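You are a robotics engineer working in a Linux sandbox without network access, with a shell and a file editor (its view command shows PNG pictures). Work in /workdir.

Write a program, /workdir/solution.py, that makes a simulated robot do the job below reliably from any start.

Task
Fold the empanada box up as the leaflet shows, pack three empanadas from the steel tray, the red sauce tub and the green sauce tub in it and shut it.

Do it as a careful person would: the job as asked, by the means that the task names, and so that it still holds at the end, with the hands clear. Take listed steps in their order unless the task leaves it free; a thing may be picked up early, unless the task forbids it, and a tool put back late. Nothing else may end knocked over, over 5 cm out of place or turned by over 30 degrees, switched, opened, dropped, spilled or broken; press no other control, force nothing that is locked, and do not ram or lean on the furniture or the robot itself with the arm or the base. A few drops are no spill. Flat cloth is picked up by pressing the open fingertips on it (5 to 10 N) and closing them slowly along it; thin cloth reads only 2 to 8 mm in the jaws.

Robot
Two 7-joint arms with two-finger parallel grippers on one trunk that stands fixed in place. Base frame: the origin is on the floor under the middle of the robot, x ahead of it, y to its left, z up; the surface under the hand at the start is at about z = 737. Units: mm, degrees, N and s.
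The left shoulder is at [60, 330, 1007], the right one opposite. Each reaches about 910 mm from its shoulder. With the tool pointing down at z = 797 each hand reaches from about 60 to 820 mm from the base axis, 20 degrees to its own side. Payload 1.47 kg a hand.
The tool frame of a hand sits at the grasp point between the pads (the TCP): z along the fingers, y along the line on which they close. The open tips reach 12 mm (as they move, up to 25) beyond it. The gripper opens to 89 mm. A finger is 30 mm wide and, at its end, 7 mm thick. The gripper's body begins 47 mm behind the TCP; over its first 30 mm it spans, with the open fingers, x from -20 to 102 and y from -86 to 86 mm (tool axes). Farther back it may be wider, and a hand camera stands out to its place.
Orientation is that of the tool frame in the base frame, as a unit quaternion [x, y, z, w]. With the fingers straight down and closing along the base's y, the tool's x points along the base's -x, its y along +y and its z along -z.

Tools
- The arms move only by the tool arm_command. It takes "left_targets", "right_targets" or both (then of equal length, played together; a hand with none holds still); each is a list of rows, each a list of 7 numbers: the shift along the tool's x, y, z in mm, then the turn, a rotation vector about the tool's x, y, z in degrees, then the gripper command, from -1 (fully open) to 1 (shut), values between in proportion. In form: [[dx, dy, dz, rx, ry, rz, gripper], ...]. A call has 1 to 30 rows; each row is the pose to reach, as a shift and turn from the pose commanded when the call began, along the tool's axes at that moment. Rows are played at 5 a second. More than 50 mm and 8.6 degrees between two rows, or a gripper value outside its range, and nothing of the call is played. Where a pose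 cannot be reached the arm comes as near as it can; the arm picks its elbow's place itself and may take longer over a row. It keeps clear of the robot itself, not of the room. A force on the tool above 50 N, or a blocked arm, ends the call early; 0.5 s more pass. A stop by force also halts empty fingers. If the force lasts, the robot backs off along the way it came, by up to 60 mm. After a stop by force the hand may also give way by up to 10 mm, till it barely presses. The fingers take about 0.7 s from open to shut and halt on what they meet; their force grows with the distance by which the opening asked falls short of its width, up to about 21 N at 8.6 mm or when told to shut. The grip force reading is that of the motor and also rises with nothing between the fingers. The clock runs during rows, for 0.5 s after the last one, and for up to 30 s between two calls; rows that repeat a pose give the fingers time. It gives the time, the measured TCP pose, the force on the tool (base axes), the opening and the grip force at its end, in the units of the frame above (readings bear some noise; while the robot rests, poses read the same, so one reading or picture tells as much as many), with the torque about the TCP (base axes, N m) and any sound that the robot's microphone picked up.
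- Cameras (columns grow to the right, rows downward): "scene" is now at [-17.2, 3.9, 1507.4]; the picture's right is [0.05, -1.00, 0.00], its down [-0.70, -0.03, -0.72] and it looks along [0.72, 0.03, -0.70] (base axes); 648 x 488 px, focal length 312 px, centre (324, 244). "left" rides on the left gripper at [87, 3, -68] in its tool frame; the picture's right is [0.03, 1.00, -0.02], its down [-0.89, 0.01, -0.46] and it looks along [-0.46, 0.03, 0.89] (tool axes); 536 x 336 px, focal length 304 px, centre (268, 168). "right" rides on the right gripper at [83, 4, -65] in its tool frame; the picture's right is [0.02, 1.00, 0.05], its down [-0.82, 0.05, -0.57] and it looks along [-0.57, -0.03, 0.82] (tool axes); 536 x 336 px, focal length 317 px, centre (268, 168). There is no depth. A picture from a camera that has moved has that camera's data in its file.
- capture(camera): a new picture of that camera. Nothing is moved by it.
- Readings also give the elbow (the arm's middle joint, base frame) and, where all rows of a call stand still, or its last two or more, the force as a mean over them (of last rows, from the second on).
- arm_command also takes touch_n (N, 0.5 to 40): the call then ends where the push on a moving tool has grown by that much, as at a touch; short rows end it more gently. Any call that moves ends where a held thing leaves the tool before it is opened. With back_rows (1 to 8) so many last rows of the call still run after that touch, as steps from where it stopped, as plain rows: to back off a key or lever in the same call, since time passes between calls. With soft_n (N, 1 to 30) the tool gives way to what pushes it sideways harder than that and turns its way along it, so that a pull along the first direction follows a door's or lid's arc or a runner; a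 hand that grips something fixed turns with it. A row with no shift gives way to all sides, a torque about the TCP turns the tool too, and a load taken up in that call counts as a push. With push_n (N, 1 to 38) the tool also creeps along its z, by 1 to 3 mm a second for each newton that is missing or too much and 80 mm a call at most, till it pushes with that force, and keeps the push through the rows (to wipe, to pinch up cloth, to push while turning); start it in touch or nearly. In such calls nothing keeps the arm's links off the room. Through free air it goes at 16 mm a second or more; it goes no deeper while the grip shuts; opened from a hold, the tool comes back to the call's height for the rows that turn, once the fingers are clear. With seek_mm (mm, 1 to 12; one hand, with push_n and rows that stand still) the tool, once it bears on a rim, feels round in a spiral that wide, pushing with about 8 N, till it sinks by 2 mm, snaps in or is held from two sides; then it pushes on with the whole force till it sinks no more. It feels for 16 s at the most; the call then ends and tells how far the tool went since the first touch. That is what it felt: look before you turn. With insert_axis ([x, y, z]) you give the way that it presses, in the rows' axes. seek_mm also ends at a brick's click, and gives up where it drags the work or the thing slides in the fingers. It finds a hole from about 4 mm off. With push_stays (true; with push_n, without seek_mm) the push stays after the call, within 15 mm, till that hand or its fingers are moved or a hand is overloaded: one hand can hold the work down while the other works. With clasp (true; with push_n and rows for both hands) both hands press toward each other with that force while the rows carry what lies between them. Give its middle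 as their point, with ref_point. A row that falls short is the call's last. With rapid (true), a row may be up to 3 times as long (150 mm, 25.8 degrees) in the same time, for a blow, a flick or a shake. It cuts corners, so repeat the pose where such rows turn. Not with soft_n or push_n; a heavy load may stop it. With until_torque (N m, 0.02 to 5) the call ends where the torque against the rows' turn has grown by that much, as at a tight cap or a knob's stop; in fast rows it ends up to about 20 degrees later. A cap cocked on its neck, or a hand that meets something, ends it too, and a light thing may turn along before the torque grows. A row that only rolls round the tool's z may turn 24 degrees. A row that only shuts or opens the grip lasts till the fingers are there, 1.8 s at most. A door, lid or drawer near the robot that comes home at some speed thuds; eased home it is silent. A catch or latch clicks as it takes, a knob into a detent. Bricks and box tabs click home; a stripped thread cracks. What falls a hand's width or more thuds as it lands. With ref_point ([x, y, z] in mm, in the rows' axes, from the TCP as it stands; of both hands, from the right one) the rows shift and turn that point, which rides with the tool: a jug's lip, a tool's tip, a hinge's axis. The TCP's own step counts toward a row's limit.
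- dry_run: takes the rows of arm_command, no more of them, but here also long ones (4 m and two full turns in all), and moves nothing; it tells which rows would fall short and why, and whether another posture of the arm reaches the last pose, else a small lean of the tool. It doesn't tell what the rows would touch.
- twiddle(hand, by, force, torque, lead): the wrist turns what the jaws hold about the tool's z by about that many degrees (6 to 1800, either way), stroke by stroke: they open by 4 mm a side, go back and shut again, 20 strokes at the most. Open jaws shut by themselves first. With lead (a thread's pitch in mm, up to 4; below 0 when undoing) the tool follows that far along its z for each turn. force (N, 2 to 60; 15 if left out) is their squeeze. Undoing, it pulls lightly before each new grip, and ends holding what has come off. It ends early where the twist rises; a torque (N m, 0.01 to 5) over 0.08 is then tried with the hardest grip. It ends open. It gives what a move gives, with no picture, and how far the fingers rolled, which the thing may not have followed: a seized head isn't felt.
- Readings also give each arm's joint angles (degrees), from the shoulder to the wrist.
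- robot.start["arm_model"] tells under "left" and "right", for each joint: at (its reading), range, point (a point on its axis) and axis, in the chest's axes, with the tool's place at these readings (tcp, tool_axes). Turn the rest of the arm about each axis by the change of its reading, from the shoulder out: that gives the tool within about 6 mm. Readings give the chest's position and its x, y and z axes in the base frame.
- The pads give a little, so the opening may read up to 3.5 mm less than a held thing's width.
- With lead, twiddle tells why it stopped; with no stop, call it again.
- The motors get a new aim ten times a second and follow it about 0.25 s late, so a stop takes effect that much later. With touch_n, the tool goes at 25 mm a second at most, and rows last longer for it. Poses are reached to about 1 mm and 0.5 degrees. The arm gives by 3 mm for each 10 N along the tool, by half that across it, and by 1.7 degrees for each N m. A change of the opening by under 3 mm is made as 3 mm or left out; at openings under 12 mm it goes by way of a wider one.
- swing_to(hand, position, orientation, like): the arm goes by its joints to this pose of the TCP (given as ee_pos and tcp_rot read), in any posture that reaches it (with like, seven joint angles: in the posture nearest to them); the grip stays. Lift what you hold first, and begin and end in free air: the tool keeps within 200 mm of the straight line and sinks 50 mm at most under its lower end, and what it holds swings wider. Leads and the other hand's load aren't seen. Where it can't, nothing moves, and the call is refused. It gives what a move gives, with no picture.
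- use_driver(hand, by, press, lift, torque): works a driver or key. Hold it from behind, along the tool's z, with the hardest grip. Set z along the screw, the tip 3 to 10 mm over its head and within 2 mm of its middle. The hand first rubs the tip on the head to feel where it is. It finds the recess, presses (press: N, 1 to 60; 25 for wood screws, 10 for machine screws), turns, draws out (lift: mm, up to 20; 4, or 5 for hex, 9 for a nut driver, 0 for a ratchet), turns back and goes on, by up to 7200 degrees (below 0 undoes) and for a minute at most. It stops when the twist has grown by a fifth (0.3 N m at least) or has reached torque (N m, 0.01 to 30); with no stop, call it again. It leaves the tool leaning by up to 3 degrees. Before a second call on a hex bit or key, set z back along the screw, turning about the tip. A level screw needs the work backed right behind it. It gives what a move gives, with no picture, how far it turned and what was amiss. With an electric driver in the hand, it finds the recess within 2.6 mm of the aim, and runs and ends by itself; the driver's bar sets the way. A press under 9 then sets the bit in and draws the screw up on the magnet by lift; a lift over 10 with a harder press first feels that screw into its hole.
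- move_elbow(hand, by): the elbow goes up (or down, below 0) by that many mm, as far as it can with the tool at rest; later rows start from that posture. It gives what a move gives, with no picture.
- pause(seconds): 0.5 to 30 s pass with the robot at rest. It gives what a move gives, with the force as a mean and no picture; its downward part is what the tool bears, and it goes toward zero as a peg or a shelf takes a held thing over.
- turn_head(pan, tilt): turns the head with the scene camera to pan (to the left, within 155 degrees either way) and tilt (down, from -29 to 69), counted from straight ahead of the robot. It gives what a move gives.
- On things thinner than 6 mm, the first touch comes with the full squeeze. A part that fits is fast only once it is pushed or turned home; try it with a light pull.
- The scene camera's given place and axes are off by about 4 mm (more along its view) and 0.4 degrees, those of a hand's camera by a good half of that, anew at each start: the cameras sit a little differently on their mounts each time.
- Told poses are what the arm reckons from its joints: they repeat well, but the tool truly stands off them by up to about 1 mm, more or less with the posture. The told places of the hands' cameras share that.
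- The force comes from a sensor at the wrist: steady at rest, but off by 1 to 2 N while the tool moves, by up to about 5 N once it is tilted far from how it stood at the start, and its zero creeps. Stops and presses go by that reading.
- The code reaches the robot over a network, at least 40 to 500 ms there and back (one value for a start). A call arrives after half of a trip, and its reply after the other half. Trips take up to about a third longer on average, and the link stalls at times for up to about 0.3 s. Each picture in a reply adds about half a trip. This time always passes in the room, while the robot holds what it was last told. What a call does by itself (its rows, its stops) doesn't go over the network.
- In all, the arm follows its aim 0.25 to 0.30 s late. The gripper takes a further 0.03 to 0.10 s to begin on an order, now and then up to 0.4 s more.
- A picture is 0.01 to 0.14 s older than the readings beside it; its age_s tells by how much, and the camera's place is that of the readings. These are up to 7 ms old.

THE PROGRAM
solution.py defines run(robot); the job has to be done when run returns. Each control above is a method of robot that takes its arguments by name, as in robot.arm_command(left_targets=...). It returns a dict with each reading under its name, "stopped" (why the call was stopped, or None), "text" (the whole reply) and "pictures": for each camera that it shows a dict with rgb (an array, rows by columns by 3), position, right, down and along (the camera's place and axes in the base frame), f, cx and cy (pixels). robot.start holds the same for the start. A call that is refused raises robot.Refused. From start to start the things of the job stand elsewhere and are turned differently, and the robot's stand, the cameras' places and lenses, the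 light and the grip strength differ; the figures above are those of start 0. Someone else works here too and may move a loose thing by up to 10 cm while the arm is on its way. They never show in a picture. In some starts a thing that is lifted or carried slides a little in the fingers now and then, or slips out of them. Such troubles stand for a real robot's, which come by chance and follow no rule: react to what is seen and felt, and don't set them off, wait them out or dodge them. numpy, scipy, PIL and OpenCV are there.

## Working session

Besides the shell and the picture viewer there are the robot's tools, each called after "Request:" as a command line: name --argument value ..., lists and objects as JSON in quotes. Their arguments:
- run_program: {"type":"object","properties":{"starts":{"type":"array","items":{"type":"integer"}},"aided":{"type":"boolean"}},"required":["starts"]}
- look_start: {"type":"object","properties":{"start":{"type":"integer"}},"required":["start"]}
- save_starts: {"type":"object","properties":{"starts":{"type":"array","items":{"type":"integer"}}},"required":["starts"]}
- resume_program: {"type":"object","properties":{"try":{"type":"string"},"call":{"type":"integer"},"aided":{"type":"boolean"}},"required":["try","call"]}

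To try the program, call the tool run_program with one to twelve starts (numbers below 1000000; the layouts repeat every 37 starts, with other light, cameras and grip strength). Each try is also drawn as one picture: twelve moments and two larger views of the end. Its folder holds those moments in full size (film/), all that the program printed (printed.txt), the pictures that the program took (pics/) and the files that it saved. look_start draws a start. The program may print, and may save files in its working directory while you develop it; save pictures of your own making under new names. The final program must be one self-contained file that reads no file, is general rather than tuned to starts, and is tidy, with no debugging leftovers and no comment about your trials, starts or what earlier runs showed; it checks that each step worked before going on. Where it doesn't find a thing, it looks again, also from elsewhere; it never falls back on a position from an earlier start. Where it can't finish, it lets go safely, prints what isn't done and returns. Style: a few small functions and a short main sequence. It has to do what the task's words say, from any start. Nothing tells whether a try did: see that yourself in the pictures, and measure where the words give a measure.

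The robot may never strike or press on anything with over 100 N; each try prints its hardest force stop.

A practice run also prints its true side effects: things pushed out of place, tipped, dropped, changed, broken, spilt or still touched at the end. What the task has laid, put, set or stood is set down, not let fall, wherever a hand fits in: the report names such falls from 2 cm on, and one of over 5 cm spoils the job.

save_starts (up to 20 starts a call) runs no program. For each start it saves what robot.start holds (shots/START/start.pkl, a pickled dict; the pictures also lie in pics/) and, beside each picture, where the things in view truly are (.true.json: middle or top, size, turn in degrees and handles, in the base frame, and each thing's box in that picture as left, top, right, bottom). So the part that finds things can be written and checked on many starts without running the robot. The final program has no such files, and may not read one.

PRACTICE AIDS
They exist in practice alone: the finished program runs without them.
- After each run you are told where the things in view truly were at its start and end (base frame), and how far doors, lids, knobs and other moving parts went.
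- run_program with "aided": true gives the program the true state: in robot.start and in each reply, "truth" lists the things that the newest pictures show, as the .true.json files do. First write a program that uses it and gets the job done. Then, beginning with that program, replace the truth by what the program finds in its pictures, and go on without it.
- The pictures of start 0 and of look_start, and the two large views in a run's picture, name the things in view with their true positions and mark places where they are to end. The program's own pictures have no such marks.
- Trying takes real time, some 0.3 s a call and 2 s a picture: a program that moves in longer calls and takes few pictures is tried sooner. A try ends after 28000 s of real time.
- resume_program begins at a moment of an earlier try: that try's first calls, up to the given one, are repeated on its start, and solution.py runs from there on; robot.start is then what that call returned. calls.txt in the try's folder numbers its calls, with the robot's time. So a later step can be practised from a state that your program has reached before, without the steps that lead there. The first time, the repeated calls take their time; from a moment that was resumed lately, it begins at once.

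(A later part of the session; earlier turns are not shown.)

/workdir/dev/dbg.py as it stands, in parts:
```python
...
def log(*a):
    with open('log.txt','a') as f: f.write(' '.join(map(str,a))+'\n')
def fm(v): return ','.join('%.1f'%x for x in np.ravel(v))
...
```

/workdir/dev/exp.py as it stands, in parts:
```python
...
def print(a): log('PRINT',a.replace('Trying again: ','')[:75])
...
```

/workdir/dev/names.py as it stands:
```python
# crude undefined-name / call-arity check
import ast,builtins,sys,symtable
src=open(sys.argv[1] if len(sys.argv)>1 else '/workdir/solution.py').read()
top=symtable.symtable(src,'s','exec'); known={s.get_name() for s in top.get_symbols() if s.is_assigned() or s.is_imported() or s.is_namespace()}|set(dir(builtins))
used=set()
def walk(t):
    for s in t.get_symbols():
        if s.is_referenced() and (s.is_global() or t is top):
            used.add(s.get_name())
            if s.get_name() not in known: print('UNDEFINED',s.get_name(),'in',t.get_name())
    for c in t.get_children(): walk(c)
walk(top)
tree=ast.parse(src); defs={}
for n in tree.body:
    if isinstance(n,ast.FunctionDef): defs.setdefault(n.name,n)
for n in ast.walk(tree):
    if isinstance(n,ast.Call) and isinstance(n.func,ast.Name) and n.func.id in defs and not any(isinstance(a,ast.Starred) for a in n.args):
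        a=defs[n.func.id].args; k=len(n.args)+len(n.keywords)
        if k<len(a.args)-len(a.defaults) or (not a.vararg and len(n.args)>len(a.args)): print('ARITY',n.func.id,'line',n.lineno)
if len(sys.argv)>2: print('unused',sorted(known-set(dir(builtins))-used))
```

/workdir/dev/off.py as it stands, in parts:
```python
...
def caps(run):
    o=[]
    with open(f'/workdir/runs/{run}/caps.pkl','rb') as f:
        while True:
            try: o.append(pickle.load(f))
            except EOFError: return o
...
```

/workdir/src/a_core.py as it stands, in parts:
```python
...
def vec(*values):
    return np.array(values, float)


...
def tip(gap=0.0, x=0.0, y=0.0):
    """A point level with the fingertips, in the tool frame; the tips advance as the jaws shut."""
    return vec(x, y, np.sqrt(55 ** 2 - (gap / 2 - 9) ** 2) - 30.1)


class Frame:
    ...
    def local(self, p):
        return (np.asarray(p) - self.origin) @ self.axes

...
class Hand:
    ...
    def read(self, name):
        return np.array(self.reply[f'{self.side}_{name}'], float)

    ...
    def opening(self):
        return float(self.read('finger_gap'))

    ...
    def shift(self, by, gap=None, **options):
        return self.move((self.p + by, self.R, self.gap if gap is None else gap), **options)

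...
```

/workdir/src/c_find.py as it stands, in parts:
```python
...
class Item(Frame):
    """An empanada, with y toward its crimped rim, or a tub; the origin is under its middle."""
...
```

```bash
cd /workdir && cat src/a_core.py && cat dev/sliptest.py && cat dev/mk.sh
```

```text
"""Folds the empanada box, packs it and shuts it.

Box frame: origin on the table under the middle of the base, x toward the far side wall,
y toward the lid, z up. Units: mm, degrees, N.
"""
import re
from contextlib import contextmanager, suppress
from copy import deepcopy

import cv2
import numpy as np
from scipy.spatial.transform import Rotation

X, Y, Z = np.eye(3)
OPEN = 89.0          # widest gap of the jaws
HALF_FINGER = 15.0   # half the width of a finger
CARD = 2.2           # thickness of the card
SHOULDER = {'left': np.array([60., 330., 1007.]), 'right': np.array([60., -330., 1007.])}
SIDES = {-1: 'near', 1: 'far'}
TABLE = 737.0        # rough height of the table, until it has been touched
PLATFORM = 160.0     # how far the robot's own platform reaches ahead
TUB_HEIGHT = 30.0
FOOD = ('empanada', 'empanada', 'empanada', 'red tub', 'green tub')
TRAY_CORNERS = np.array([(-1, -1, 0), (1, -1, 0), (1, 1, 0), (-1, 1, 0)]) * (152., 94., 0.)
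SET = 0.59           # share of a bend that a crease keeps
LINKED = {'front': {'top': 1, 'inner': 1}, 'back': {'lid': 0.9},   # creases that bend along with another
          'near side': {'near front ear': -0.2, 'near back ear': -0.2}}
PLACE = dict(x=15, y=15, yaw=4)
SIZE = dict(W=15, D=15, H=4)


class Failed(Exception):
    """A step could not be done."""


# ---------------------------------------------------------------- geometry

def vec(*values):
    return np.array(values, float)


def unit(v):
    return v / np.linalg.norm(v)


def sind(angle):
    return np.sin(np.radians(angle))


def cosd(angle):
    return np.cos(np.radians(angle))


def wrap(angle):
    return (angle + 180) % 360 - 180


def heading(v):
    return np.degrees(np.arctan2(v[1], v[0]))


def rot(axis, angle):
    return cv2.Rodrigues(unit(axis) * np.radians(angle))[0]


def rotvec(R):
    return Rotation.from_matrix(R).as_rotvec(degrees=True)


def border(corners):
    """Closely spaced points along a polygon's sides."""
    return np.linspace(corners, np.roll(corners, 1, 0), 30).reshape(-1, 3)


def upright(camera, lean=0.0, toward=X):
    """Tool axes: fingers down, the camera on the given side, the wrist leant toward a direction."""
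    camera = unit(camera)
    return rot(np.cross(Z, toward), lean) @ np.column_stack([camera, np.cross(camera, Z), -Z])


def yaw_and_tilt(R):
    """Splits tool axes into the camera's heading and the turn that leans the tool from upright."""
    axis = np.cross(-Z, R[:, 2])
    size = np.linalg.norm(axis)
    tilt = axis / max(size, 1e-9) * np.arctan2(size, -R[2, 2])
    return heading(Rotation.from_rotvec(-tilt).apply(R[:, 0])), tilt


def tip(gap=0.0, x=0.0, y=0.0):
    """A point level with the fingertips, in the tool frame; the tips advance as the jaws shut."""
    return vec(x, y, np.sqrt(55 ** 2 - (gap / 2 - 9) ** 2) - 30.1)


class Frame:
    """An origin and axes in the robot's base frame."""

    def __init__(self, origin, yaw, pitch=0.0):
        self.origin, self.yaw, self.pitch = np.array(origin, float), yaw, pitch

    @property
    def axes(self):
        return rot(Z, self.yaw) @ rot(X, self.pitch)

    def pitched(self, angle, y):
        """This frame tipped about the line across it at y."""
        return Frame(self.world(y * Y - rot(X, angle) @ Y * y), self.yaw, self.pitch + angle)

    def world(self, p):
        return self.origin + np.asarray(p) @ self.axes.T

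    def local(self, p):
        return (np.asarray(p) - self.origin) @ self.axes

    def pose(self, p, R, gap=0.0, point=None):
        """The waypoint that brings a point of the tool (by default, between the tips) to p."""
        point = tip(gap) if point is None else point
        return self.world(p - R @ point), self.axes @ R, gap


def distance(a, b):
    return np.linalg.norm(a.origin[:2] - b.origin[:2])


# ---------------------------------------------------------------- arms

class Hand:
    """One arm, moved through waypoints (position, axes, gap) in the base frame."""

    def __init__(self, side, ask, start):
        self.side, self.ask, self.reply = side, ask, start
        self.p, self.R = self.measured()
        self.gap, self.holds, self.pushed = min(self.opening(), OPEN), None, False
        camera = start['pictures'][side]
        self.lens = self.R.T @ (camera['position'] - self.p)
        self.squint = np.degrees(np.arccos(self.R[:, 2] @ camera['along']))

    def read(self, name):
        return np.array(self.reply[f'{self.side}_{name}'], float)

    def measured(self):
        return self.read('ee_pos'), Rotation.from_quat(self.read('tcp_rot')).as_matrix()

    def opening(self):
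        return float(self.read('finger_gap'))

    def steps(self, waypoints, step, turn):
        p0, R0, gap0 = self.p, self.R, self.gap
        for p, R, gap in waypoints:
            swing = rotvec(R0.T @ R)
            count = int(np.ceil(max(1e-6, np.linalg.norm(p - p0) / step, np.linalg.norm(swing) / turn)))
            for t in np.arange(1, count + 1) / count:
                yield (p0 + t * (p - p0), R0 @ Rotation.from_rotvec(t * swing, degrees=True).as_matrix(),
                       gap0 + t * (gap - gap0))
            p0, R0, gap0 = p, R, gap

    def rows(self, waypoints):
        return {f'{self.side}_targets': [
            [*(self.R.T @ (p - self.p)).tolist(), *rotvec(self.R.T @ R).tolist(),
             float(np.clip(1 - 2 * gap / OPEN, -1, 1))] for p, R, gap in waypoints]}

    def arrive(self, reply, waypoint, pushed):
        """Notes where a call has left the hand; returns why it is not at the waypoint, or None."""
        self.reply = reply
        self.p, self.R, self.gap = waypoint
        p, R = self.measured()
        why = reply['stopped']
        sprung, self.pushed = pushed or self.pushed, pushed
        if not sprung and (np.linalg.norm(p - self.p) > 15 or np.linalg.norm(rotvec(R.T @ self.R)) > 6):
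            why = why or 'it fell short'
        if why or sprung:
            self.p, self.R = p, R
        return why

    def move(self, *waypoints, step=40.0, turn=8.0, **options):
        """Plays the waypoints; with touch_n, tells whether a touch ended the move."""
        todo = list(self.steps(waypoints, step, turn))
        while todo:
            part = todo[:20]
            why = self.arrive(self.ask('arm_command', **self.rows(part), **options), part[-1], 'push_n' in options)
            if not why:
                todo = todo[20:]
            elif 'left the tool' in why and not self.holds:
                row = re.search(r'row (\d+)', why)
                todo = todo[max(1, int(row[1]) - 1) if row else 19:]
            elif 'touch_n' in options and 'as much as was asked' in why:
                return True
            else:
                raise Failed(f'the {self.side} hand could not go on: {why}')
        return False

    def shift(self, by, gap=None, **options):
        return self.move((self.p + by, self.R, self.gap if gap is None else gap), **options)

    def dwell(self):
        """Holds still while a bent crease sets."""
        self.reply = self.ask('pause', seconds=7)

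    def pinch(self, panel, thickest=4.0):
        """Shuts the jaws on a panel and makes sure that it is between them."""
        self.shift(0, 0)
        if not 0.3 < self.opening() < thickest:
            raise Failed(f'the {self.side} hand did not get hold of the {panel}')
        self.holds = panel

    def release(self, by=30.0, back=70.0):
        """Opens the jaws and draws the fingers straight back."""
        self.holds = None
        self.shift(0, min(self.opening() + by, OPEN))
        self.shift(-back * self.R[:, 2], step=14)

    def stretch(self, p):
        return np.linalg.norm((p - SHOULDER[self.side])[:2])

    def wrist_roll(self, p, R):
        """How far the wrist is from the middle of its range at this pose."""
        return wrap(yaw_and_tilt(R)[0] - heading(p - 247 * R[:, 2] - SHOULDER[self.side]))

    def route(self, waypoint, height):
        """The way up to the height and over the waypoint, rolling in the direction that the wrist allows."""
        p, R, gap = waypoint
        ends = []
        for q, axes in ((self.p, self.R), (p, R)):
            (yaw, tilt), roll = yaw_and_tilt(axes), self.wrist_roll(q, axes)
            ends.append(np.r_[q[:2], max(q[2], height), wrap(yaw - roll) + roll, tilt])
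        route = [(e[:3], Rotation.from_rotvec(e[4:]).as_matrix() @ upright(rot(Z, e[3]) @ X), gap)
                 for e in np.linspace(*ends, 2 + int(abs(ends[1][3] - ends[0][3]) // 64))]
        return [(*route[0][:2], self.gap), *route[1:]]

    def travel(self, waypoint, height, **options):
        self.move(*self.route(waypoint, height))
        self.p, self.R = self.measured()
        return self.move(waypoint, step=30, **options)

    def hover(self, point, distance, turn=0.0):
        """Brings the camera straight above a point, with the jaws open and out of its way."""
        side = rot(Z, heading(point - SHOULDER[self.side]) + turn) @ X
        R = upright(side, self.squint - 6, -side)
        p = point + distance * Z - R @ self.lens
        self.travel((p, R, OPEN), min(p[2], TABLE + 190))

    def park(self):
        """Goes aside, and there takes a posture in which all joints are far from their stops."""
        aside = 35 * np.sign(SHOULDER[self.side][1])
        p, R = SHOULDER[self.side] + rot(Z, aside) @ vec(400, 0, 110), upright(rot(Z, aside) @ X)
        with suppress(Failed):
            self.move(*self.route((p, R, OPEN), TABLE + (320 if self.side == 'left' else 190)))
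        with suppress(Failed):
            self.reply = self.ask('swing_to', hand=self.side, like=[-100 - aside, 38, 130, 110, -27, 92, 30],
                                  position=p.tolist(), orientation=Rotation.from_matrix(R).as_quat().tolist())
        self.p, self.R = self.measured()

    def touch_down(self, depth, force=3.0):
        """Sinks until it touches something."""
        if not self.shift(-depth * Z, step=2.5, touch_n=force):
            raise Failed(f'the {self.side} hand felt nothing under it')

    def press(self, force, slide=0):
        """Pushes straight down with this force, which stays on while the other hand works."""
        way = [(self.p + slide * t, self.R, self.gap) for t in np.arange(1, 9) / 8]
        self.move(*way, push_n=force, push_stays=True, insert_axis=(-self.R[2]).tolist())


class Rig:
    """The two hands and the three cameras, with what has been learned about the cameras."""

    def __init__(self, robot):
        self.robot, self.clicks = robot, 0
        self.hands = self.left, self.right = [Hand(side, self.ask, robot.start) for side in SHOULDER]
        self.error = {name: np.zeros(6) for name in ('scene', 'left', 'right')}
        self.white = {}

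    def ask(self, control, **arguments):
        """Calls one of the robot's controls and counts the clicks that were heard."""
        try:
            reply = getattr(self.robot, control)(**arguments)
        except self.robot.Refused as refusal:
            raise Failed(f'{control} was refused: {refusal}') from None
        self.clicks += (reply.get('heard') or '').count('click')
        return reply

    def view(self, name):
        picture = self.ask('capture', camera=name)['pictures'][name]
        return View(picture, name, self.error[name], {hand.side: hand.reply for hand in self.hands})

    def slide(self, left_way, right_way, force):
        """Plays two lists of closely spaced waypoints side by side, both hands pressing down."""
        for k in range(0, len(left_way), 20):
            ways = left_way[k:k + 20], right_way[k:k + 20]
            reply = self.ask('arm_command', **self.left.rows(ways[0]), **self.right.rows(ways[1]),
                             push_n=force, insert_axis=(-self.left.R[2]).tolist())
            if any([hand.arrive(reply, way[-1], True) for hand, way in zip(self.hands, ways)]):
                return

    @contextmanager
    def attempt(self):
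        """Frees the hands if the step within goes wrong, so that it can be tried again."""
        try:
            yield
        except Failed as trouble:
            print(f'Trying again: {trouble}.')
            self.let_go()

    def let_go(self):
        """Frees and parks both hands; food that is still held is set down first."""
        for hand in (self.right, self.left):
            with suppress(Failed):
                if hand.holds in FOOD and hand.opening() > hand.gap + 0.8:
                    hand.touch_down(hand.p[2] - TABLE, 2)
            with suppress(Failed):
                hand.release(10, 70 * (hand.p[2] < TABLE + 260))
        for hand in self.hands:
            hand.park()


def main(robot,rig):
    h=rig.right; h.park(); robot.look()
    t=sorted([t for t in robot.items if t['name']=='empanada'],key=lambda t:t['centre'][0])[1]; home=vec(*t['centre'])
    for up in (2,3.5,5,2):
        o=[]
        for k in range(10):
            h.hover(home,260); robot.capture(camera='right')
            t=min([u for u in robot.items if u['name']=='empanada'],key=lambda u:np.linalg.norm(vec(*u['centre'])-home))
            f=Item('empanada',vec(*t['centre'][:2],t['foot_top_z'][0]),t['yaw'],t['size'][0]+4,t['size'][1]+.3)
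            R=min((upright(X),upright(-X)),key=lambda R:abs(h.wrist_roll(*f.pose(0,R)[:2])))
            try:
                surround_empanada(h,f,R,[30,30]); h.shift((up-3.5)*Z); squeeze(h,f)
                o.append('%.1f/%.0f/%.0fN'%(f.local(h.p+h.R@tip(h.opening()))[2],f.width-h.gap,h.read('grip_force')))
                h.shift(35*Z,step=9); o[-1]+='%.0f'%h.read('grip_force'); h.shift(30*Z); h.shift(-58*Z,step=15); h.touch_down(20,2)
            except Failed as e: o.append('SLIP' if 'left the' in str(e) else 'x')
            h.release(8,50)
        log(up,*o)
    robot.pinches=[]
    h.park()
#!/bin/bash
# build an experiment: sources + debug + stdin
cd /workdir; cat src/[a-y]_*.py dev/dbg.py dev/exp.py - > solution.py; python3 -m py_compile solution.py; python3 dev/names.py
```

```bash
cd /workdir && ls runs | tail -5; ls runs/092_start76; sed -n 40,90p runs/092_start76/calls.txt | cut -c1-260; cat dev/dbg.py; cat dev/exp.py; cat dev/res.py
```

```text
090_start77
091_start76
091_start77
092_start76
092_start97
calls.txt
caps.pkl
film
film.png
log.txt
pics
printed.txt
solution.py
40 63.2 s arm_command
41 66.8 s arm_command
42 67.6 s arm_command
43 67.7 s capture
44 71.0 s arm_command
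45 72.0 s arm_command
46 74.2 s arm_command
47 76.0 s arm_command
48 77.5 s arm_command
49 78.3 s arm_command
50 79.1 s arm_command
51 80.1 s arm_command
52 81.3 s arm_command
53 82.7 s arm_command
54 83.6 s arm_command
55 85.0 s arm_command
56 86.5 s arm_command
57 87.5 s arm_command
58 88.9 s arm_command
59 92.6 s arm_command
60 93.4 s arm_command
61 93.5 s capture
62 96.7 s arm_command
63 97.7 s arm_command
64 99.9 s arm_command
65 101.7 s arm_command
66 103.2 s arm_command
67 104.0 s arm_command
68 104.8 s arm_command
69 105.8 s arm_command
70 107.3 s arm_command
71 108.1 s arm_command
72 109.8 s arm_command
73 110.8 s arm_command
74 112.8 s arm_command
75 114.2 s arm_command
76 115.0 s arm_command
77 116.3 s arm_command
78 117.9 s arm_command
79 119.4 s arm_command
80 120.8 s arm_command
81 124.4 s arm_command
82 125.2 s arm_command
83 125.3 s capture
84 128.5 s arm_command
85 129.5 s arm_command
86 131.7 s arm_command
87 133.5 s arm_command
88 135.0 s arm_command
89 135.8 s arm_command
90 136.6 s arm_command

# ======== development only
np.set_printoptions(precision=1,suppress=True,linewidth=200)
def log(*a):
    with open('log.txt','a') as f: f.write(' '.join(map(str,a))+'\n')
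def fm(v): return ','.join('%.1f'%x for x in np.ravel(v))
class Spy:
    def __init__(s,robot):
        s.r=robot; s.start=robot.start; s.Refused=robot.Refused; s.truth={}; s.seen={}; s.verbose=False; s.ref=Frame((0,0,0),0); s.t=0; s.items=[]
        s.take(robot.start)
    def take(s,r):
        s.t=r.get('t',s.t)
        its=[t for t in r.get('truth') or [] if t['name'] in('empanada','sauce tub')]
        if its: s.items=its
        for t in r.get('truth') or []:
            s.truth[t['name'].replace('empanada box','').strip() or 'box']=t
    def news(s):
        o=[]
        for n,t in sorted(s.truth.items()):
            x=None
            if 'now' in t: x='%s=%d'%(''.join(w[0] for w in n.split()),round(t['now'])); s.seen.setdefault(n,x.split('=')[0]+'=0')
            if n=='box': x='box(%d,%d,%d)y%.0f t%s'%(*t['centre'],t['yaw'],t['tilt'])
            if x and s.seen.get(n)!=x: o.append(x); s.seen[n]=x
        return ' '.join(o)
    def note(s,*a): log('%.0f'%s.t,*a,s.news())
    def __getattr__(s,name):
        f=getattr(s.r,name)
        def g(**kw):
            r=f(**kw); s.take(r); s.n=s.__dict__.get('n',0)+1
            if name=='capture':
                import pickle
                with open('caps.pkl','ab') as fh: pickle.dump((s.n,s.__dict__.get('tag',''),{**s.__dict__.get('last',s.start),**r}),fh)
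            if 'left_ee_pos' in r: s.last=r
            if r.get('heard'): s.__dict__.setdefault('pinches',[]).append('#%d:%dc'%(s.n,r['heard'].count('click')))
            extra={k:v for k,v in r.items() if not k.startswith(('left','right','chest','head','stop')) and k not in('t','text','truth','pictures','taken','heard')}
            extra={k:v for k,v in extra.items() if not re.search(r'up to \d N',k)}
            st=r.get('stopped') or ''
            for w in ('thud','crack'):
                if w in r.get('text',''): i=r['text'].index(w); log('SOUND',r['text'][max(0,i-30):i+30].replace('\n','|'))
            if 'as much as was asked' in st: st='TOUCH'
            if name=='arm_command' and (s.verbose or extra or st not in('','TOUCH')):
                for h in('left','right'):
                    if h+'_targets' in kw:
                        F=np.array(r[h+'_wrist_force'])@s.ref.axes
                        s.note('#%d'%s.n,h[0],fm(s.ref.local(r[h+'_ee_pos'])),'F',fm(F),'g%.0f'%r[h+'_finger_gap'],st[11:75],*extra)
            elif extra and name not in('dry_run','capture'): s.note(name,extra)
            return r
        return g
    def look(s,tag=''):
        s.capture(camera='scene'); x=s.news()
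        if x or tag: log('%.0f #%d look'%(s.t,s.n),tag,x)
    def true_frame(s):
        t=s.truth['box']; yaw=t['yaw']
        return vec(*t['centre'][:2],t['foot_top_z'][0]),yaw
NAMES={'left side':'near side','right side':'far side','left front ear':'near front ear','right front ear':'far front ear','left back ear':'near back ear','right back ear':'far back ear','front wall':'front','wall top':'top','inner wall':'inner','back wall':'back','lid':'lid','left lid wing':'near wing','right lid wing':'far wing','lid flap':'flap'}
def short(n): return ''.join(w[0] for w in n.split()) if ' ' in n else n
import pickle,copy,traceback,builtins
def print(a): log('PRINT',a.replace('Trying again: ','')[:75])
CHEAT=False; WORLD={}
_refit=refit; QS=[]
def refit(*a): QS.append(_refit(*a)); return QS[-1]
_survey=survey
def survey(rig,hand,box,*a,**k):
    r=rig.robot; before=copy.deepcopy(box.__dict__); r.truth={}; n0=r.__dict__.get('n',0)
    QS.clear()
    try: _survey(rig,hand,box,*a,**k); q=QS[-1]
    finally:
        if len(QS)>1: log('#%d LOST'%n0,fm(np.array(QS)*10))
        with open('surveys.pkl','ab') as f: pickle.dump(dict(n0=n0,n=r.n,before=before,after=copy.deepcopy(box.__dict__),args=a,world=WORLD,error=rig.error,white=rig.white,truth=r.truth,holds=[(h.holds,h.gap,h.lens,h.squint) for h in rig.hands]),f)
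    o='%.0f #%d survey q%.2f'%(r.t,r.n,q or 0); T={NAMES[n]:t['now'] for n,t in r.truth.items() if n in NAMES}
    if 'box' in r.truth:
        p,yaw=r.true_frame(); d=box.local(p); o+=' at(%d,%d,%.0f) err(%.1f,%.1f,%.1f)'%(*p[:2],yaw,*d[:2],yaw-box.yaw)+(' TILT%s'%r.truth['box']['tilt'] if r.truth['box']['tilt'] else '')
        if CHEAT and np.linalg.norm(d[:2])>4: box.origin[:2]=p[:2]; box.yaw=yaw; o+=' CHEAT'
    for n,v in box.angle.items():
        t=T.get(n)
        if n in('top','inner'): continue
        if (n in('back','lid') and t is not None and abs(t-r.seen.get(n+'.',0))>3) or (len(a)>2 and n in list(a[2])[:1] and (n in('lid','back') or abs(v-before['angle'][n])>5)) or (t is not None and abs(t-v)>7.5):
            o+=' %s=%.0f/%s'%(short(n),v,'?' if t is None else round(t))
            if t is not None: r.seen[n+'.']=t
            if CHEAT and t is not None and abs(t-v)>8: box.angle[n]=t; o+='CHEAT'
    if '=' in o or q<.7 or 'box' in r.truth and (np.linalg.norm(d[:2])>2.5 or np.linalg.norm(p-r.seen.get('at',0))>6): log(o)
    if 'box' in r.truth: r.seen['at']=p
    return q
_surround=surround_empanada
def surround_empanada(right,item,R,room):
    r=right.robot; t=min(r.items,key=lambda i:np.linalg.norm(i['centre']-item.origin)) if r.items else None
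    n=r.n
    try: _surround(right,item,R,room)
    except Failed:
        log('#%d take'%n,item.kind,'room',fm(room),'tip',fm(item.local(right.p+right.R@tip(right.opening()))),(right.reply['stopped'] or '')[11:18],fm(right.read('wrist_force'))); raise
_squeeze=squeeze
def squeeze(right,item): _squeeze(right,item); right.robot.__dict__.setdefault('pinches',[]).append('%.0fN'%right.read('grip_force'))
_sd=set_down
def set_down(h,box,w):
    x=_sd(h,box,w); h.robot.pinches.append('(%.0f)'%((h.p+60*h.R[:,2]*x)[2]-w[0][2])); return x
_pinch=Hand.pinch
def pinch(s,*a):
    try: _pinch(s,*a)
    finally: s.robot.__dict__.setdefault('pinches',[]).append(round(s.opening(),1))
Hand.pinch=pinch
_arrive=Hand.arrive
def arrive(s,reply,w,pushed):
    why=_arrive(s,reply,w,pushed)
    if why=='it fell short':
        p,R=s.measured(); r=s.robot
        log('#%d SHORT'%r.n,s.side,'>'.join(f.name for f in traceback.extract_stack()[-6:-2]),'aim',w[0].round(),'off',(p-w[0]).round(),np.linalg.norm(rotvec(R.T@w[1])).round(),'J',s.read('joint angles').round(),'wrist %d'%np.linalg.norm(w[0]-247*w[1][:,2]-SHOULDER[s.side]))
    return why
Hand.arrive=arrive
_run=run
def run(robot):
    robot=Spy(robot); rig=None; Hand.robot=robot
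    if not all(k in (robot.start.get('pictures') or {}) for k in SHOULDER):
        robot.start=dict(robot.pause(seconds=.5)); robot.start['pictures']={k:robot.capture(camera=k)['pictures'][k] for k in SHOULDER}
    try: rig=Rig(robot); main(robot,rig)
    except Exception as e:
        log('#%d FAIL'%robot.n,' > '.join('%s:%d'%(f.name,f.lineno) for f in traceback.extract_tb(e.__traceback__)[1:]),repr(e)[:260])
        for h in rig.hands: log(h.side,h.p.round(),'J',h.read('joint angles').round(),'F',h.read('wrist_force')); robot.capture(camera=h.side)
        robot.look('end')
    log('pinches',*robot.__dict__.get('pinches',[]))
def trace(robot,k=4):
    """moves in short calls and looks after each"""
    robot.verbose=True; _m=Hand.move
    def move(s,*w,step=40.,turn=8.,**o):
        if o or not robot.verbose: return _m(s,*w,step=step,turn=turn,**o)
        todo=list(s.steps(w,step,turn))
        for i in range(0,len(todo),k): _m(s,*todo[i:i+k],step=50,turn=8.5); robot.look()
    Hand.move=move
# usage: res.py RUN CALL < body ; builds solution.py that restores the state of that survey
import sys,pickle,subprocess,numpy as np,textwrap,re
exec(open('/workdir/dev/off.py').read())
run,call=sys.argv[1],int(sys.argv[2]); S=[]
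with open(f'/workdir/runs/{run}/surveys.pkl','rb') as f:
    while True:
        try: S.append(pickle.load(f))
        except EOFError: break
s=[x for x in S if x['n']<=call][-1]; s.pop('truth'); s.pop('args')
code=f'''
def main(robot,rig):
    s=pickle.loads({pickle.dumps(s)!r})
    box=Box((0,0,0),0); box.__dict__.update(s['after']); rig.error.update(s['error']); rig.white=s['white']; robot.ref=box; robot.n=robot.__dict__.get('n',0)+{call}
    for h,(a,b,c,d) in zip(rig.hands,s['holds']): h.holds,h.gap,h.lens,h.squint=a,b,c,d
    left,right=rig.hands; WORLD.update(s.get('world',{{}})); table,tray=[Frame(*WORLD[k]) if k in WORLD else None for k in('table','tray')]
'''+textwrap.indent(sys.stdin.read(),'    ')
subprocess.run('/workdir/dev/mk.sh',input=code,text=True)
```

```bash
cd /workdir && head -c 1500 runs/092_start76/log.txt; cat > /tmp/b.py <<'E'
def main(robot,rig):
    h=rig.right
    r=robot.capture(camera='right')
    t=min([u for u in robot.items if u['name']=='empanada'],key=lambda u:np.linalg.norm(vec(*u['centre'])-h.p))
    log(t)
    f=Item('empanada',vec(*t['centre'][:2],t['foot_top_z'][0]),t['yaw'],t['size'][0]+4,t['size'][1]+.3)
    log('at',fm(f.local(h.p+h.R@tip(h.opening()))),h.opening())
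    for gap in f.width-np.arange(4,9,1.4):
        for rows in ([gap+4.5],[gap,gap]):
            r=robot.arm_command(**h.rows([(h.p,h.R,g) for g in rows])); h.reply=r
            log('%.1f'%rows[0],'open',h.opening(),'grip',h.read('grip_force'),'F',h.read('wrist_force'),r['stopped'],[k for k in r if 'up to' in k])
    r=robot.capture(camera='right')
    t=min([u for u in robot.items if u['name']=='empanada'],key=lambda u:np.linalg.norm(vec(*u['centre'])-h.p))
    log(t)
E
dev/mk.sh < /tmp/b.py
```

```text
12 #4 look  box(558,212,731)y21 t0
260 #178 r 566.2,-126.4,758.9 F -0.4,0.4,0.6 g52 row 2 (right hand): the held thing left the tool; the commanded  
2 5.6/4/4N4 3.1/4/4N3 3.2/4/3N4 2.5/7/5N4 2.7/7/5N4 2.5/7/4N4 2.8/5/3N2 2.7/7/4N3 2.6/7/3N3 2.8/7/4N4
450 #315 r 565.7,-125.7,760.8 F -0.6,-0.1,1.3 g51 row 2 (right hand): the held thing left the tool; the commanded  
554 #392 r 568.4,-123.5,761.3 F -1.0,-0.2,1.8 g48 row 2 (right hand): the held thing left the tool; the commanded  
555 #393 r 568.4,-123.5,761.7 F -0.7,-0.1,1.5 g49 row 1 (right hand): the held thing left the tool; the commanded  
558 #395 r 568.5,-123.5,762.0 F -0.6,0.1,1.5 g47 row 2 (right hand): the held thing left the tool; the commanded  
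#407 take empanada room 30.0,30.0 tip 0.3,-0.2,19.8 row 3 ( -0.9,0.0,1.8
3.5 4.0/7/4N4 4.4/7/4N4 4.2/7/4N4 3.7/7/3N3 3.7/8/3N2 3.8/8/3N2 4.0/10/5N6 4.6/11/4N4 x 3.5/10/3N2
790 #567 r 548.8,-102.8,762.1 F -0.1,0.1,1.2 g47 row 2 (right hand): the held thing left the tool; the commanded  
827 #596 r 548.6,-103.6,762.3 F -0.4,0.1,1.2 g47 row 2 (right hand): the held thing left the tool; the commanded  
901 #653 r 550.9,-103.8,762.0 F -0.3,0.0,1.1 g47 row 2 (right hand): the held thing left the tool; the commanded  
976 #710 r 551.5,-102.3,761.5 F -0.3,-0.2,1.4 g47 row 2 (right hand): the held thing left the tool; the commanded  
5 5.2/10/3N2 5.0/11/5N5 4.9/11/5N4 4.9/11/5N4 5.0/11/6N5 4.8/11/5N4 4.9/11/4N5 4.9/11/5N5 5.0/11/4N5 4.8/10/3N2
1125 #825 r 552.8,-102.7,812.5 F -0.7,-0
```

Request:
resume_program --try "092_start76" --call 68 --aided true

```text
start 76: the program ran to its end; ended at 119 s after 13 calls; force stops 0; side effects: eb empanada1 is still touched; picture: runs/093_start76/film.png
truly, at the start (base frame, mm): empanada box middle [558.0, 212.0, 731.0], turned 21.0 degrees; empanada middle [563.0, -126.0, 748.0], turned 109.0 degrees; empanada box inside top [558.0, 213.0, 732.0], turned 21.0 degrees; empanada middle [628.0, -108.0, 748.0], turned -67.0 degrees; empanada middle [507.0, -171.0, 748.0], turned 137.0 degrees; sauce tub middle [457.0, -228.0, 750.0], turned -146.0 degrees; sauce tub middle [433.0, -132.0, 750.0], turned 95.0 degrees; steel tray middle [535.0, -134.0, 737.0], turned -67.0 degrees; empanada box left side middle [441.0, 167.0, 731.0], turned to 0.0 degrees (shut 90.0, open 0.0); empanada box left back ear middle [397.0, 282.0, 731.0], turned to 0.0 degrees (shut 90.0, open 0.0); empanada box left front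 ear middle [485.0, 54.0, 731.0], turned to -0.0 degrees (shut 90.0, open 0.0); empanada box back wall middle [513.0, 329.0, 731.0], turned to -0.0 degrees (shut 90.0, open 0.0); empanada box front wall middle [604.0, 95.0, 731.0], turned to -0.0 degrees (shut 90.0, open 0.0); empanada box inner wall middle [626.0, 36.0, 731.0], turned to -0.0 degrees (shut 90.0, open 0.0); empanada box left lid wing middle [359.0, 405.0, 731.0], turned to 0.0 degrees (shut 90.0, open 0.0); empanada box wall top middle [615.0, 65.0, 731.0], turned to -0.0 degrees (shut 90.0, open 0.0)
truly, at the end (base frame, mm): empanada box middle [558.0, 212.0, 731.0], turned 21.0 degrees; empanada middle [564.0, -126.0, 748.0], turned 108.0 degrees; empanada box inside top [558.0, 213.0, 732.0], turned 21.0 degrees; empanada middle [635.0, -105.0, 748.0], turned -68.0 degrees; empanada middle [507.0, -171.0, 748.0], turned 137.0 degrees; sauce tub middle [457.0, -228.0, 750.0], turned -146.0 degrees; sauce tub middle [434.0, -132.0, 750.0], turned 95.0 degrees; steel tray middle [535.0, -134.0, 737.0], turned -67.0 degrees; empanada box inner wall middle [626.0, 36.0, 731.0], turned to -0.0 degrees (shut 90.0, open 0.0); empanada box left front ear middle [485.0, 54.0, 731.0], turned to -0.0 degrees (shut 90.0, open 0.0); empanada box wall top middle [615.0, 65.0, 731.0], turned to -0.0 degrees (shut 90.0, open 0.0); empanada box front wall middle [604.0, 95.0, 731.0], turned to -0.0 degrees (shut 90.0, open 0.0); empanada box right front ear middle [719.0, 144.0, 731.0], turned to -0.0 degrees (shut 90.0, open 0.0); empanada box left side middle [441.0, 167.0, 731.0], turned to 0.0 degrees (shut 90.0, open 0.0); empanada box left back ear middle [397.0, 282.0, 731.0], turned to 0.0 degrees (shut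 90.0, open 0.0); empanada box back wall middle [513.0, 329.0, 731.0], turned to -0.0 degrees (shut 90.0, open 0.0)
truly, parts that move: empanada box left side turns from 90 (shut) to 0 (open) degrees: 0 at the start, 0 to 0 on the way, 0 at the end; empanada box left back ear turns from 90 (shut) to 0 (open) degrees: 0 at the start, 0 to 0 on the way, 0 at the end; empanada box left front ear turns from 90 (shut) to 0 (open) degrees: -0 at the start, -0 to -0 on the way, -0 at the end; empanada box back wall turns from 90 (shut) to 0 (open) degrees: -0 at the start, -0 to -0 on the way, -0 at the end; empanada box front wall turns from 90 (shut) to 0 (open) degrees: -0 at the start, -0 to -0 on the way, -0 at the end; empanada box inner wall turns from 90 (shut) to 0 (open) degrees: -0 at the start, -0 to -0 on the way, -0 at the end; empanada box left lid wing turns from 90 (shut) to 0 (open) degrees: 0 at the start, 0 to 0 on the way, 0 at the end; empanada box wall top turns from 90 (shut) to 0 (open) degrees: -0 at the start, -0 to -0 on the way, -0 at the end
```

```bash
cd /workdir && cat runs/093*/log.txt | cut -c1-330
```

```text
{'name': 'empanada', 'centre': [564.0, -126.0, 748.0], 'size': [105.0, 55.0, 27.0], 'yaw': 108.0, 'tilt': 0, 'foot_top_z': [734.0, 762.0]}
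at -0.3,-0.2,5.2 63.6
55.8 open 55.6 grip 0.0 F [ 0.  -0.1  0.3] None []
109 #6 r 564.3,-126.1,758.7 F -0.2,-0.2,0.7 g53 row 2 (right hand): the held thing left the tool; the commanded  box(558,212,731)y21 t0
51.3 open 52.8 grip 3.4 F [-0.2 -0.2  0.7] stopped in row 2 (right hand): the held thing left the tool; the commanded pose is now the measured one []
54.4 open 55.2 grip 0.1 F [-0.1 -0.2  0.5] None []
49.9 open 51.6 grip 5.1 F [-0.6 -0.5  3. ] None []
53.0 open 53.6 grip 1.0 F [-0.1 -0.4  0.9] None []
48.5 open 51.2 grip 5.8 F [ 0.  -0.1  0.4] None []
51.6 open 52.8 grip 2.1 F [-0.1 -0.2  0.8] None []
47.1 open 50.0 grip 9.1 F [-0.5 -0.6  3.2] None []
{'name': 'empanada', 'centre': [564.0, -126.0, 748.0], 'size': [105.0, 55.0, 27.0], 'yaw': 108.0, 'tilt': 0, 'foot_top_z': [734.0, 762.0]}
pinches
```

```bash
cd /workdir && cat > /tmp/b.py <<'E'
_run2=run
def run(robot):
    log(robot.start['text'][:900].replace('\n','|'))
    _run2(robot)
def main(robot,rig):
    h=rig.right
    for rows in ([58],[54.4],[51.3,51.3],[54.4],[49.9,49.9],[60]):
        r=robot.arm_command(**h.rows([(h.p,h.R,g) for g in rows])); h.reply=r
        log('%.1f'%rows[0],'open',h.opening(),'grip',h.read('grip_force'),'F',h.read('wrist_force'),(r['stopped'] or '')[:50])
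    h.shift(60*Z,60)
E
dev/mk.sh < /tmp/b.py
```

```text
(no output)
```

Request:
resume_program --try "092_start76" --call 70 --aided false

```text
start 76: the program ran to its end; ended at 116 s after 10 calls; force stops 0; side effects: none; picture: runs/094_start76/film.png
truly, at the start (base frame, mm): empanada box middle [558.0, 212.0, 731.0], turned 21.0 degrees; empanada middle [563.0, -126.0, 748.0], turned 109.0 degrees; empanada box inside top [558.0, 213.0, 732.0], turned 21.0 degrees; empanada middle [628.0, -108.0, 748.0], turned -67.0 degrees; empanada middle [507.0, -171.0, 748.0], turned 137.0 degrees; sauce tub middle [457.0, -228.0, 750.0], turned -146.0 degrees; sauce tub middle [433.0, -132.0, 750.0], turned 95.0 degrees; steel tray middle [535.0, -134.0, 737.0], turned -67.0 degrees; empanada box left side middle [441.0, 167.0, 731.0], turned to 0.0 degrees (shut 90.0, open 0.0); empanada box left back ear middle [397.0, 282.0, 731.0], turned to 0.0 degrees (shut 90.0, open 0.0); empanada box left front ear middle [485.0, 54.0, 731.0], turned to -0.0 degrees (shut 90.0, open 0.0); empanada box back wall middle [513.0, 329.0, 731.0], turned to -0.0 degrees (shut 90.0, open 0.0); empanada box front wall middle [604.0, 95.0, 731.0], turned to -0.0 degrees (shut 90.0, open 0.0); empanada box inner wall middle [626.0, 36.0, 731.0], turned to -0.0 degrees (shut 90.0, open 0.0); empanada box left lid wing middle [359.0, 405.0, 731.0], turned to 0.0 degrees (shut 90.0, open 0.0); empanada box wall top middle [615.0, 65.0, 731.0], turned to -0.0 degrees (shut 90.0, open 0.0)
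truly, at the end (base frame, mm): empanada box middle [558.0, 212.0, 731.0], turned 21.0 degrees; empanada middle [564.0, -126.0, 748.0], turned 108.0 degrees; empanada box inside top [558.0, 213.0, 732.0], turned 21.0 degrees; empanada middle [635.0, -105.0, 748.0], turned -68.0 degrees; empanada middle [507.0, -171.0, 748.0], turned 137.0 degrees; sauce tub middle [457.0, -228.0, 750.0], turned -146.0 degrees; sauce tub middle [433.0, -132.0, 750.0], turned 95.0 degrees; steel tray middle [535.0, -134.0, 737.0], turned -67.0 degrees; empanada box inner wall middle [626.0, 36.0, 731.0], turned to -0.0 degrees (shut 90.0, open 0.0); empanada box left front ear middle [485.0, 54.0, 731.0], turned to -0.0 degrees (shut 90.0, open 0.0); empanada box wall top middle [615.0, 65.0, 731.0], turned to -0.0 degrees (shut 90.0, open 0.0); empanada box front wall middle [604.0, 95.0, 731.0], turned to -0.0 degrees (shut 90.0, open 0.0); empanada box left side middle [441.0, 167.0, 731.0], turned to 0.0 degrees (shut 90.0, open 0.0); empanada box right front ear middle [719.0, 144.0, 731.0], turned to -0.0 degrees (shut 90.0, open 0.0); empanada box left back ear middle [397.0, 282.0, 731.0], turned to 0.0 degrees (shut 90.0, open 0.0); empanada box back wall middle [513.0, 329.0, 731.0], turned to -0.0 degrees (shut 90.0, open 0.0)
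truly, parts that move: empanada box left side turns from 90 (shut) to 0 (open) degrees: 0 at the start, 0 to 0 on the way, 0 at the end; empanada box left back ear turns from 90 (shut) to 0 (open) degrees: 0 at the start, 0 to 0 on the way, 0 at the end; empanada box left front ear turns from 90 (shut) to 0 (open) degrees: -0 at the start, -0 to -0 on the way, -0 at the end; empanada box back wall turns from 90 (shut) to 0 (open) degrees: -0 at the start, -0 to -0 on the way, -0 at the end; empanada box front wall turns from 90 (shut) to 0 (open) degrees: -0 at the start, -0 to -0 on the way, -0 at the end; empanada box inner wall turns from 90 (shut) to 0 (open) degrees: -0 at the start, -0 to -0 on the way, -0 at the end; empanada box left lid wing turns from 90 (shut) to 0 (open) degrees: 0 at the start, 0 to 0 on the way, 0 at the end; empanada box wall top turns from 90 (shut) to 0 (open) degrees: -0 at the start, -0 to -0 on the way, -0 at the end
```

```bash
cd /workdir && cat runs/094*/log.txt | cut -c1-930
```

```text
t: 107.3|left_ee_pos: [423.2, 187.4, 1049.1]|left_tcp_rot: [0.0, 1.0, 0.0, 0.0]|left_wrist_force: [-0.1, -0.5, -0.4]|left_mean force: [-0.11, -0.51, -0.41]|left_ft_torque: [0.07, -0.03, -0.01]|left_finger_gap: 88.8|left_grip_force: 0.1|left_joint angles: [72.4, -24.7, -41.9, 120.6, -16.5, 78.8, -143.6]|left_elbow: [67.0, 423.0, 1290.1]|right_ee_pos: [564.2, -126.3, 758.7]|right_tcp_rot: [0.588, 0.809, -0.002, 0.002]|right_wrist_force: [-0.1, -0.2, 0.3]|right_mean force: [-0.14, -0.24, 0.87]|right_ft_torque: [0.02, -0.01, -0.01]|right_finger_gap: 54.0|right_grip_force: 0.0|right_joint angles: [-38.6, 80.5, 83.2, 104.8, -82.6, 81.3, -42.8]|right_elbow: [319.1, -470.1, 1048.9]|right joints allow a turn about the tool's z of: [220.0, -130.0]|chest position: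 [0.0, 0.2, 1006.8]|chest axes: [[1.0, 0.0, 0.0], [0.0, 1.0, 0.0], [0.0, 0.0, 1.0]]|head pan, tilt: [-1.7, 47.9]
58.0 open 58.0 grip 0.1 F [ 0.  -0.2  0.4] 
54.4 open 54.0 grip 0.1 F [ 0.  -0.1  0.4] 
51.3 open 52.0 grip 3.0 F [-0.1 -0.1  1.1] 
54.4 open 54.8 grip 0.1 F [ 0.  -0.2  0.5] 
49.9 open 51.6 grip 3.8 F [-0.2 -0.1  0.9] 
60.0 open 60.0 grip 0.1 F [ 0.1 -0.1  0.5] 
pinches
```

```bash
cd /workdir && cat > solution.py <<'E'
def run(robot):
    s=robot.start
    r=robot.capture(camera='right')
    with open('log.txt','a') as f:
        print([(t['centre'],t['size'],t['tilt']) for t in r['truth'] if t['name']=='empanada'],s.get('right_finger_gap'),s.get('right_grip_force'),s.get('right_wrist_force'),s.get('right_ee_pos'),s.get('stopped'),[k for k in s if 'up to' in k],file=f)
E
python3 - <<'E'
exec(open('/workdir/dev/off.py').read())
for n,tag,r in caps('092_start76'):
    print(n,[(t['centre'][:2],t['size'],t['yaw']) for t in r['truth'] if t['name']=='empanada' and 535<t['centre'][0]<590])
E
```

```text
4 [([563.0, -126.0], [105.0, 55.0, 27.0], 109.0)]
7 [([563.0, -126.0], [105.0, 55.0, 27.0], 109.0)]
25 [([563.0, -126.0], [105.0, 55.0, 27.0], 109.0)]
43 [([564.0, -126.0], [105.0, 55.0, 27.0], 108.0)]
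61 [([564.0, -126.0], [105.0, 55.0, 27.0], 108.0)]
83 [([565.0, -126.0], [105.0, 55.0, 27.0], 107.0)]
105 [([566.0, -125.0], [105.0, 55.0, 27.0], 107.0)]
127 [([566.0, -126.0], [105.0, 55.0, 27.0], 107.0)]
147 [([566.0, -125.0], [105.0, 55.0, 27.0], 107.0)]
169 [([566.0, -126.0], [105.0, 55.0, 27.0], 106.0)]
192 [([567.0, -125.0], [105.0, 55.0, 27.0], 106.0)]
214 [([566.0, -125.0], [105.0, 55.0, 27.0], 105.0)]
236 [([566.0, -126.0], [105.0, 55.0, 27.0], 105.0)]
258 [([566.0, -125.0], [105.0, 55.0, 27.0], 105.0)]
280 [([566.0, -125.0], [105.0, 55.0, 27.0], 105.0)]
302 [([566.0, -126.0], [105.0, 55.0, 27.0], 104.0)]
327 [([567.0, -125.0], [105.0, 55.0, 27.0], 104.0)]
351 [([568.0, -125.0], [105.0, 55.0, 27.0], 103.0)]
377 [([569.0, -124.0], [105.0, 55.0, 27.0], 103.0)]
407 [([569.0, -125.0], [105.0, 55.0, 27.0], 102.0)]
416 [([546.0, -104.0], [105.0, 55.0, 27.0], 103.0)]
442 [([547.0, -104.0], [105.0, 55.0, 27.0], 102.0)]
468 [([547.0, -104.0], [105.0, 55.0, 27.0], 102.0)]
496 [([548.0, -104.0], [105.0, 55.0, 27.0], 101.0)]
524 [([549.0, -104.0], [105.0, 55.0, 27.0], 100.0)]
552 [([549.0, -103.0], [105.0, 55.0, 27.0], 100.0)]
581 [([549.0, -104.0], [105.0, 55.0, 27.0], 99.0)]
610 [([550.0, -104.0], [105.0, 55.0, 27.0], 98.0)]
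638 [([551.0, -104.0], [105.0, 55.0, 27.0], 97.0)]
667 [([551.0, -104.0], [105.0, 55.0, 27.0], 97.0)]
695 [([552.0, -103.0], [105.0, 55.0, 27.0], 96.0)]
722 [([551.0, -103.0], [105.0, 55.0, 27.0], 95.0)]
750 [([552.0, -103.0], [105.0, 55.0, 27.0], 95.0)]
776 [([553.0, -103.0], [105.0, 55.0, 27.0], 94.0)]
804 [([553.0, -104.0], [105.0, 55.0, 27.0], 94.0)]
830 [([553.0, -105.0], [105.0, 55.0, 27.0], 93.0)]
858 [([554.0, -105.0], [105.0, 55.0, 27.0], 93.0)]
888 [([555.0, -106.0], [105.0, 55.0, 27.0], 92.0)]
914 [([556.0, -106.0], [105.0, 55.0, 27.0], 91.0)]
943 [([556.0, -105.0], [105.0, 55.0, 27.0], 91.0)]
971 [([557.0, -105.0], [105.0, 55.0, 27.0], 91.0)]
```

Request:
resume_program --try "092_start76" --call 55 --aided true

```text
start 76: the program ran to its end; ended at 85 s after 1 calls; force stops 0; side effects: eb empanada1 is still touched; picture: runs/095_start76/film.png
truly, at the start (base frame, mm): empanada box middle [558.0, 212.0, 731.0], turned 21.0 degrees; empanada middle [563.0, -126.0, 748.0], turned 109.0 degrees; empanada box inside top [558.0, 213.0, 732.0], turned 21.0 degrees; empanada middle [628.0, -108.0, 748.0], turned -67.0 degrees; empanada middle [507.0, -171.0, 748.0], turned 137.0 degrees; sauce tub middle [457.0, -228.0, 750.0], turned -146.0 degrees; sauce tub middle [433.0, -132.0, 750.0], turned 95.0 degrees; steel tray middle [535.0, -134.0, 737.0], turned -67.0 degrees; empanada box left side middle [441.0, 167.0, 731.0], turned to 0.0 degrees (shut 90.0, open 0.0); empanada box left back ear middle [397.0, 282.0, 731.0], turned to 0.0 degrees (shut 90.0, open 0.0); empanada box left front ear middle [485.0, 54.0, 731.0], turned to -0.0 degrees (shut 90.0, open 0.0); empanada box back wall middle [513.0, 329.0, 731.0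], turned to -0.0 degrees (shut 90.0, open 0.0); empanada box front wall middle [604.0, 95.0, 731.0], turned to -0.0 degrees (shut 90.0, open 0.0); empanada box inner wall middle [626.0, 36.0, 731.0], turned to -0.0 degrees (shut 90.0, open 0.0); empanada box left lid wing middle [359.0, 405.0, 731.0], turned to 0.0 degrees (shut 90.0, open 0.0); empanada box wall top middle [615.0, 65.0, 731.0], turned to -0.0 degrees (shut 90.0, open 0.0)
truly, at the end (base frame, mm): empanada box middle [558.0, 212.0, 731.0], turned 21.0 degrees; empanada middle [564.0, -126.0, 754.0], turned 108.0 degrees; empanada box inside top [558.0, 213.0, 732.0], turned 21.0 degrees; empanada middle [634.0, -106.0, 748.0], turned -68.0 degrees; empanada middle [507.0, -171.0, 748.0], turned 137.0 degrees; sauce tub middle [457.0, -228.0, 750.0], turned -146.0 degrees; sauce tub middle [433.0, -132.0, 750.0], turned 95.0 degrees; steel tray middle [535.0, -134.0, 737.0], turned -67.0 degrees; empanada box inner wall middle [626.0, 36.0, 731.0], turned to -0.0 degrees (shut 90.0, open 0.0); empanada box left front ear middle [485.0, 54.0, 731.0], turned to -0.0 degrees (shut 90.0, open 0.0); empanada box wall top middle [615.0, 65.0, 731.0], turned to -0.0 degrees (shut 90.0, open 0.0); empanada box front wall middle [604.0, 95.0, 731.0], turned to -0.0 degrees (shut 90.0, open 0.0); empanada box right front ear middle [719.0, 144.0, 731.0], turned to -0.0 degrees (shut 90.0, open 0.0); empanada box left side middle [441.0, 167.0, 731.0], turned to 0.0 degrees (shut 90.0, open 0.0); empanada box left back ear middle [397.0, 282.0, 731.0], turned to 0.0 degrees (shut 90.0, open 0.0); empanada box back wall middle [513.0, 329.0, 731.0], turned to -0.0 degrees (shut 90.0, open 0.0)
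truly, parts that move: empanada box left side turns from 90 (shut) to 0 (open) degrees: 0 at the start, 0 to 0 on the way, 0 at the end; empanada box left back ear turns from 90 (shut) to 0 (open) degrees: 0 at the start, 0 to 0 on the way, 0 at the end; empanada box left front ear turns from 90 (shut) to 0 (open) degrees: -0 at the start, -0 to -0 on the way, -0 at the end; empanada box back wall turns from 90 (shut) to 0 (open) degrees: -0 at the start, -0 to -0 on the way, -0 at the end; empanada box front wall turns from 90 (shut) to 0 (open) degrees: -0 at the start, -0 to -0 on the way, -0 at the end; empanada box inner wall turns from 90 (shut) to 0 (open) degrees: -0 at the start, -0 to -0 on the way, -0 at the end; empanada box left lid wing turns from 90 (shut) to 0 (open) degrees: 0 at the start, 0 to 0 on the way, 0 at the end; empanada box wall top turns from 90 (shut) to 0 (open) degrees: -0 at the start, -0 to -0 on the way, -0 at the end
```

```bash
cd /workdir && cat runs/095*/log.txt | cut -c1-930
```

```text
[([564.0, -126.0, 754.0], [105.0, 55.0, 27.0], 0), ([634.0, -106.0, 748.0], [105.0, 55.0, 27.0], 0), ([507.0, -171.0, 748.0], [105.0, 55.0, 27.0], 0)] 52.8 3.3 [0.0, 0.0, -0.3] [563.9, -126.4, 766.1] None []
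```

```bash
cd /workdir && cat > /tmp/b.py <<'E'
_run2=run
def run(robot):
    s=robot.start
    log(s.get('right_finger_gap'),s.get('right_grip_force'),s.get('right_wrist_force'),s.get('right_mean force'),s.get('right_ee_pos'),s.get('stopped'),[k for k in s if 'up to' in k])
    _run2(robot)
def main(robot,rig):
    h=rig.right
    for rows in ([58],[54.4],[51.3,51.3],[54.4],[49.9,49.9],[60]):
        r=robot.arm_command(**h.rows([(h.p,h.R,g) for g in rows])); h.reply=r
        log('%.1f'%rows[0],'open',h.opening(),'grip',h.read('grip_force'),'F',h.read('wrist_force'),(r['stopped'] or '')[:50])
    h.shift(60*Z,60)
    # free-air repeatability
    for step,n in ((4.5,2),(4.5,1),(3.2,1),(3.2,2),(6.5,1),(6.5,2),(2,1),(1,1)):
        o=[]
        for k in range(10):
            for rows in ([62],[51.3+step],[51.3]*n):
                r=robot.arm_command(**h.rows([(h.p,h.R,g) for g in rows])); h.reply=r
            o.append(h.opening())
        log(step,n,o)
E
dev/mk.sh < /tmp/b.py
```

```text
(no output)
```

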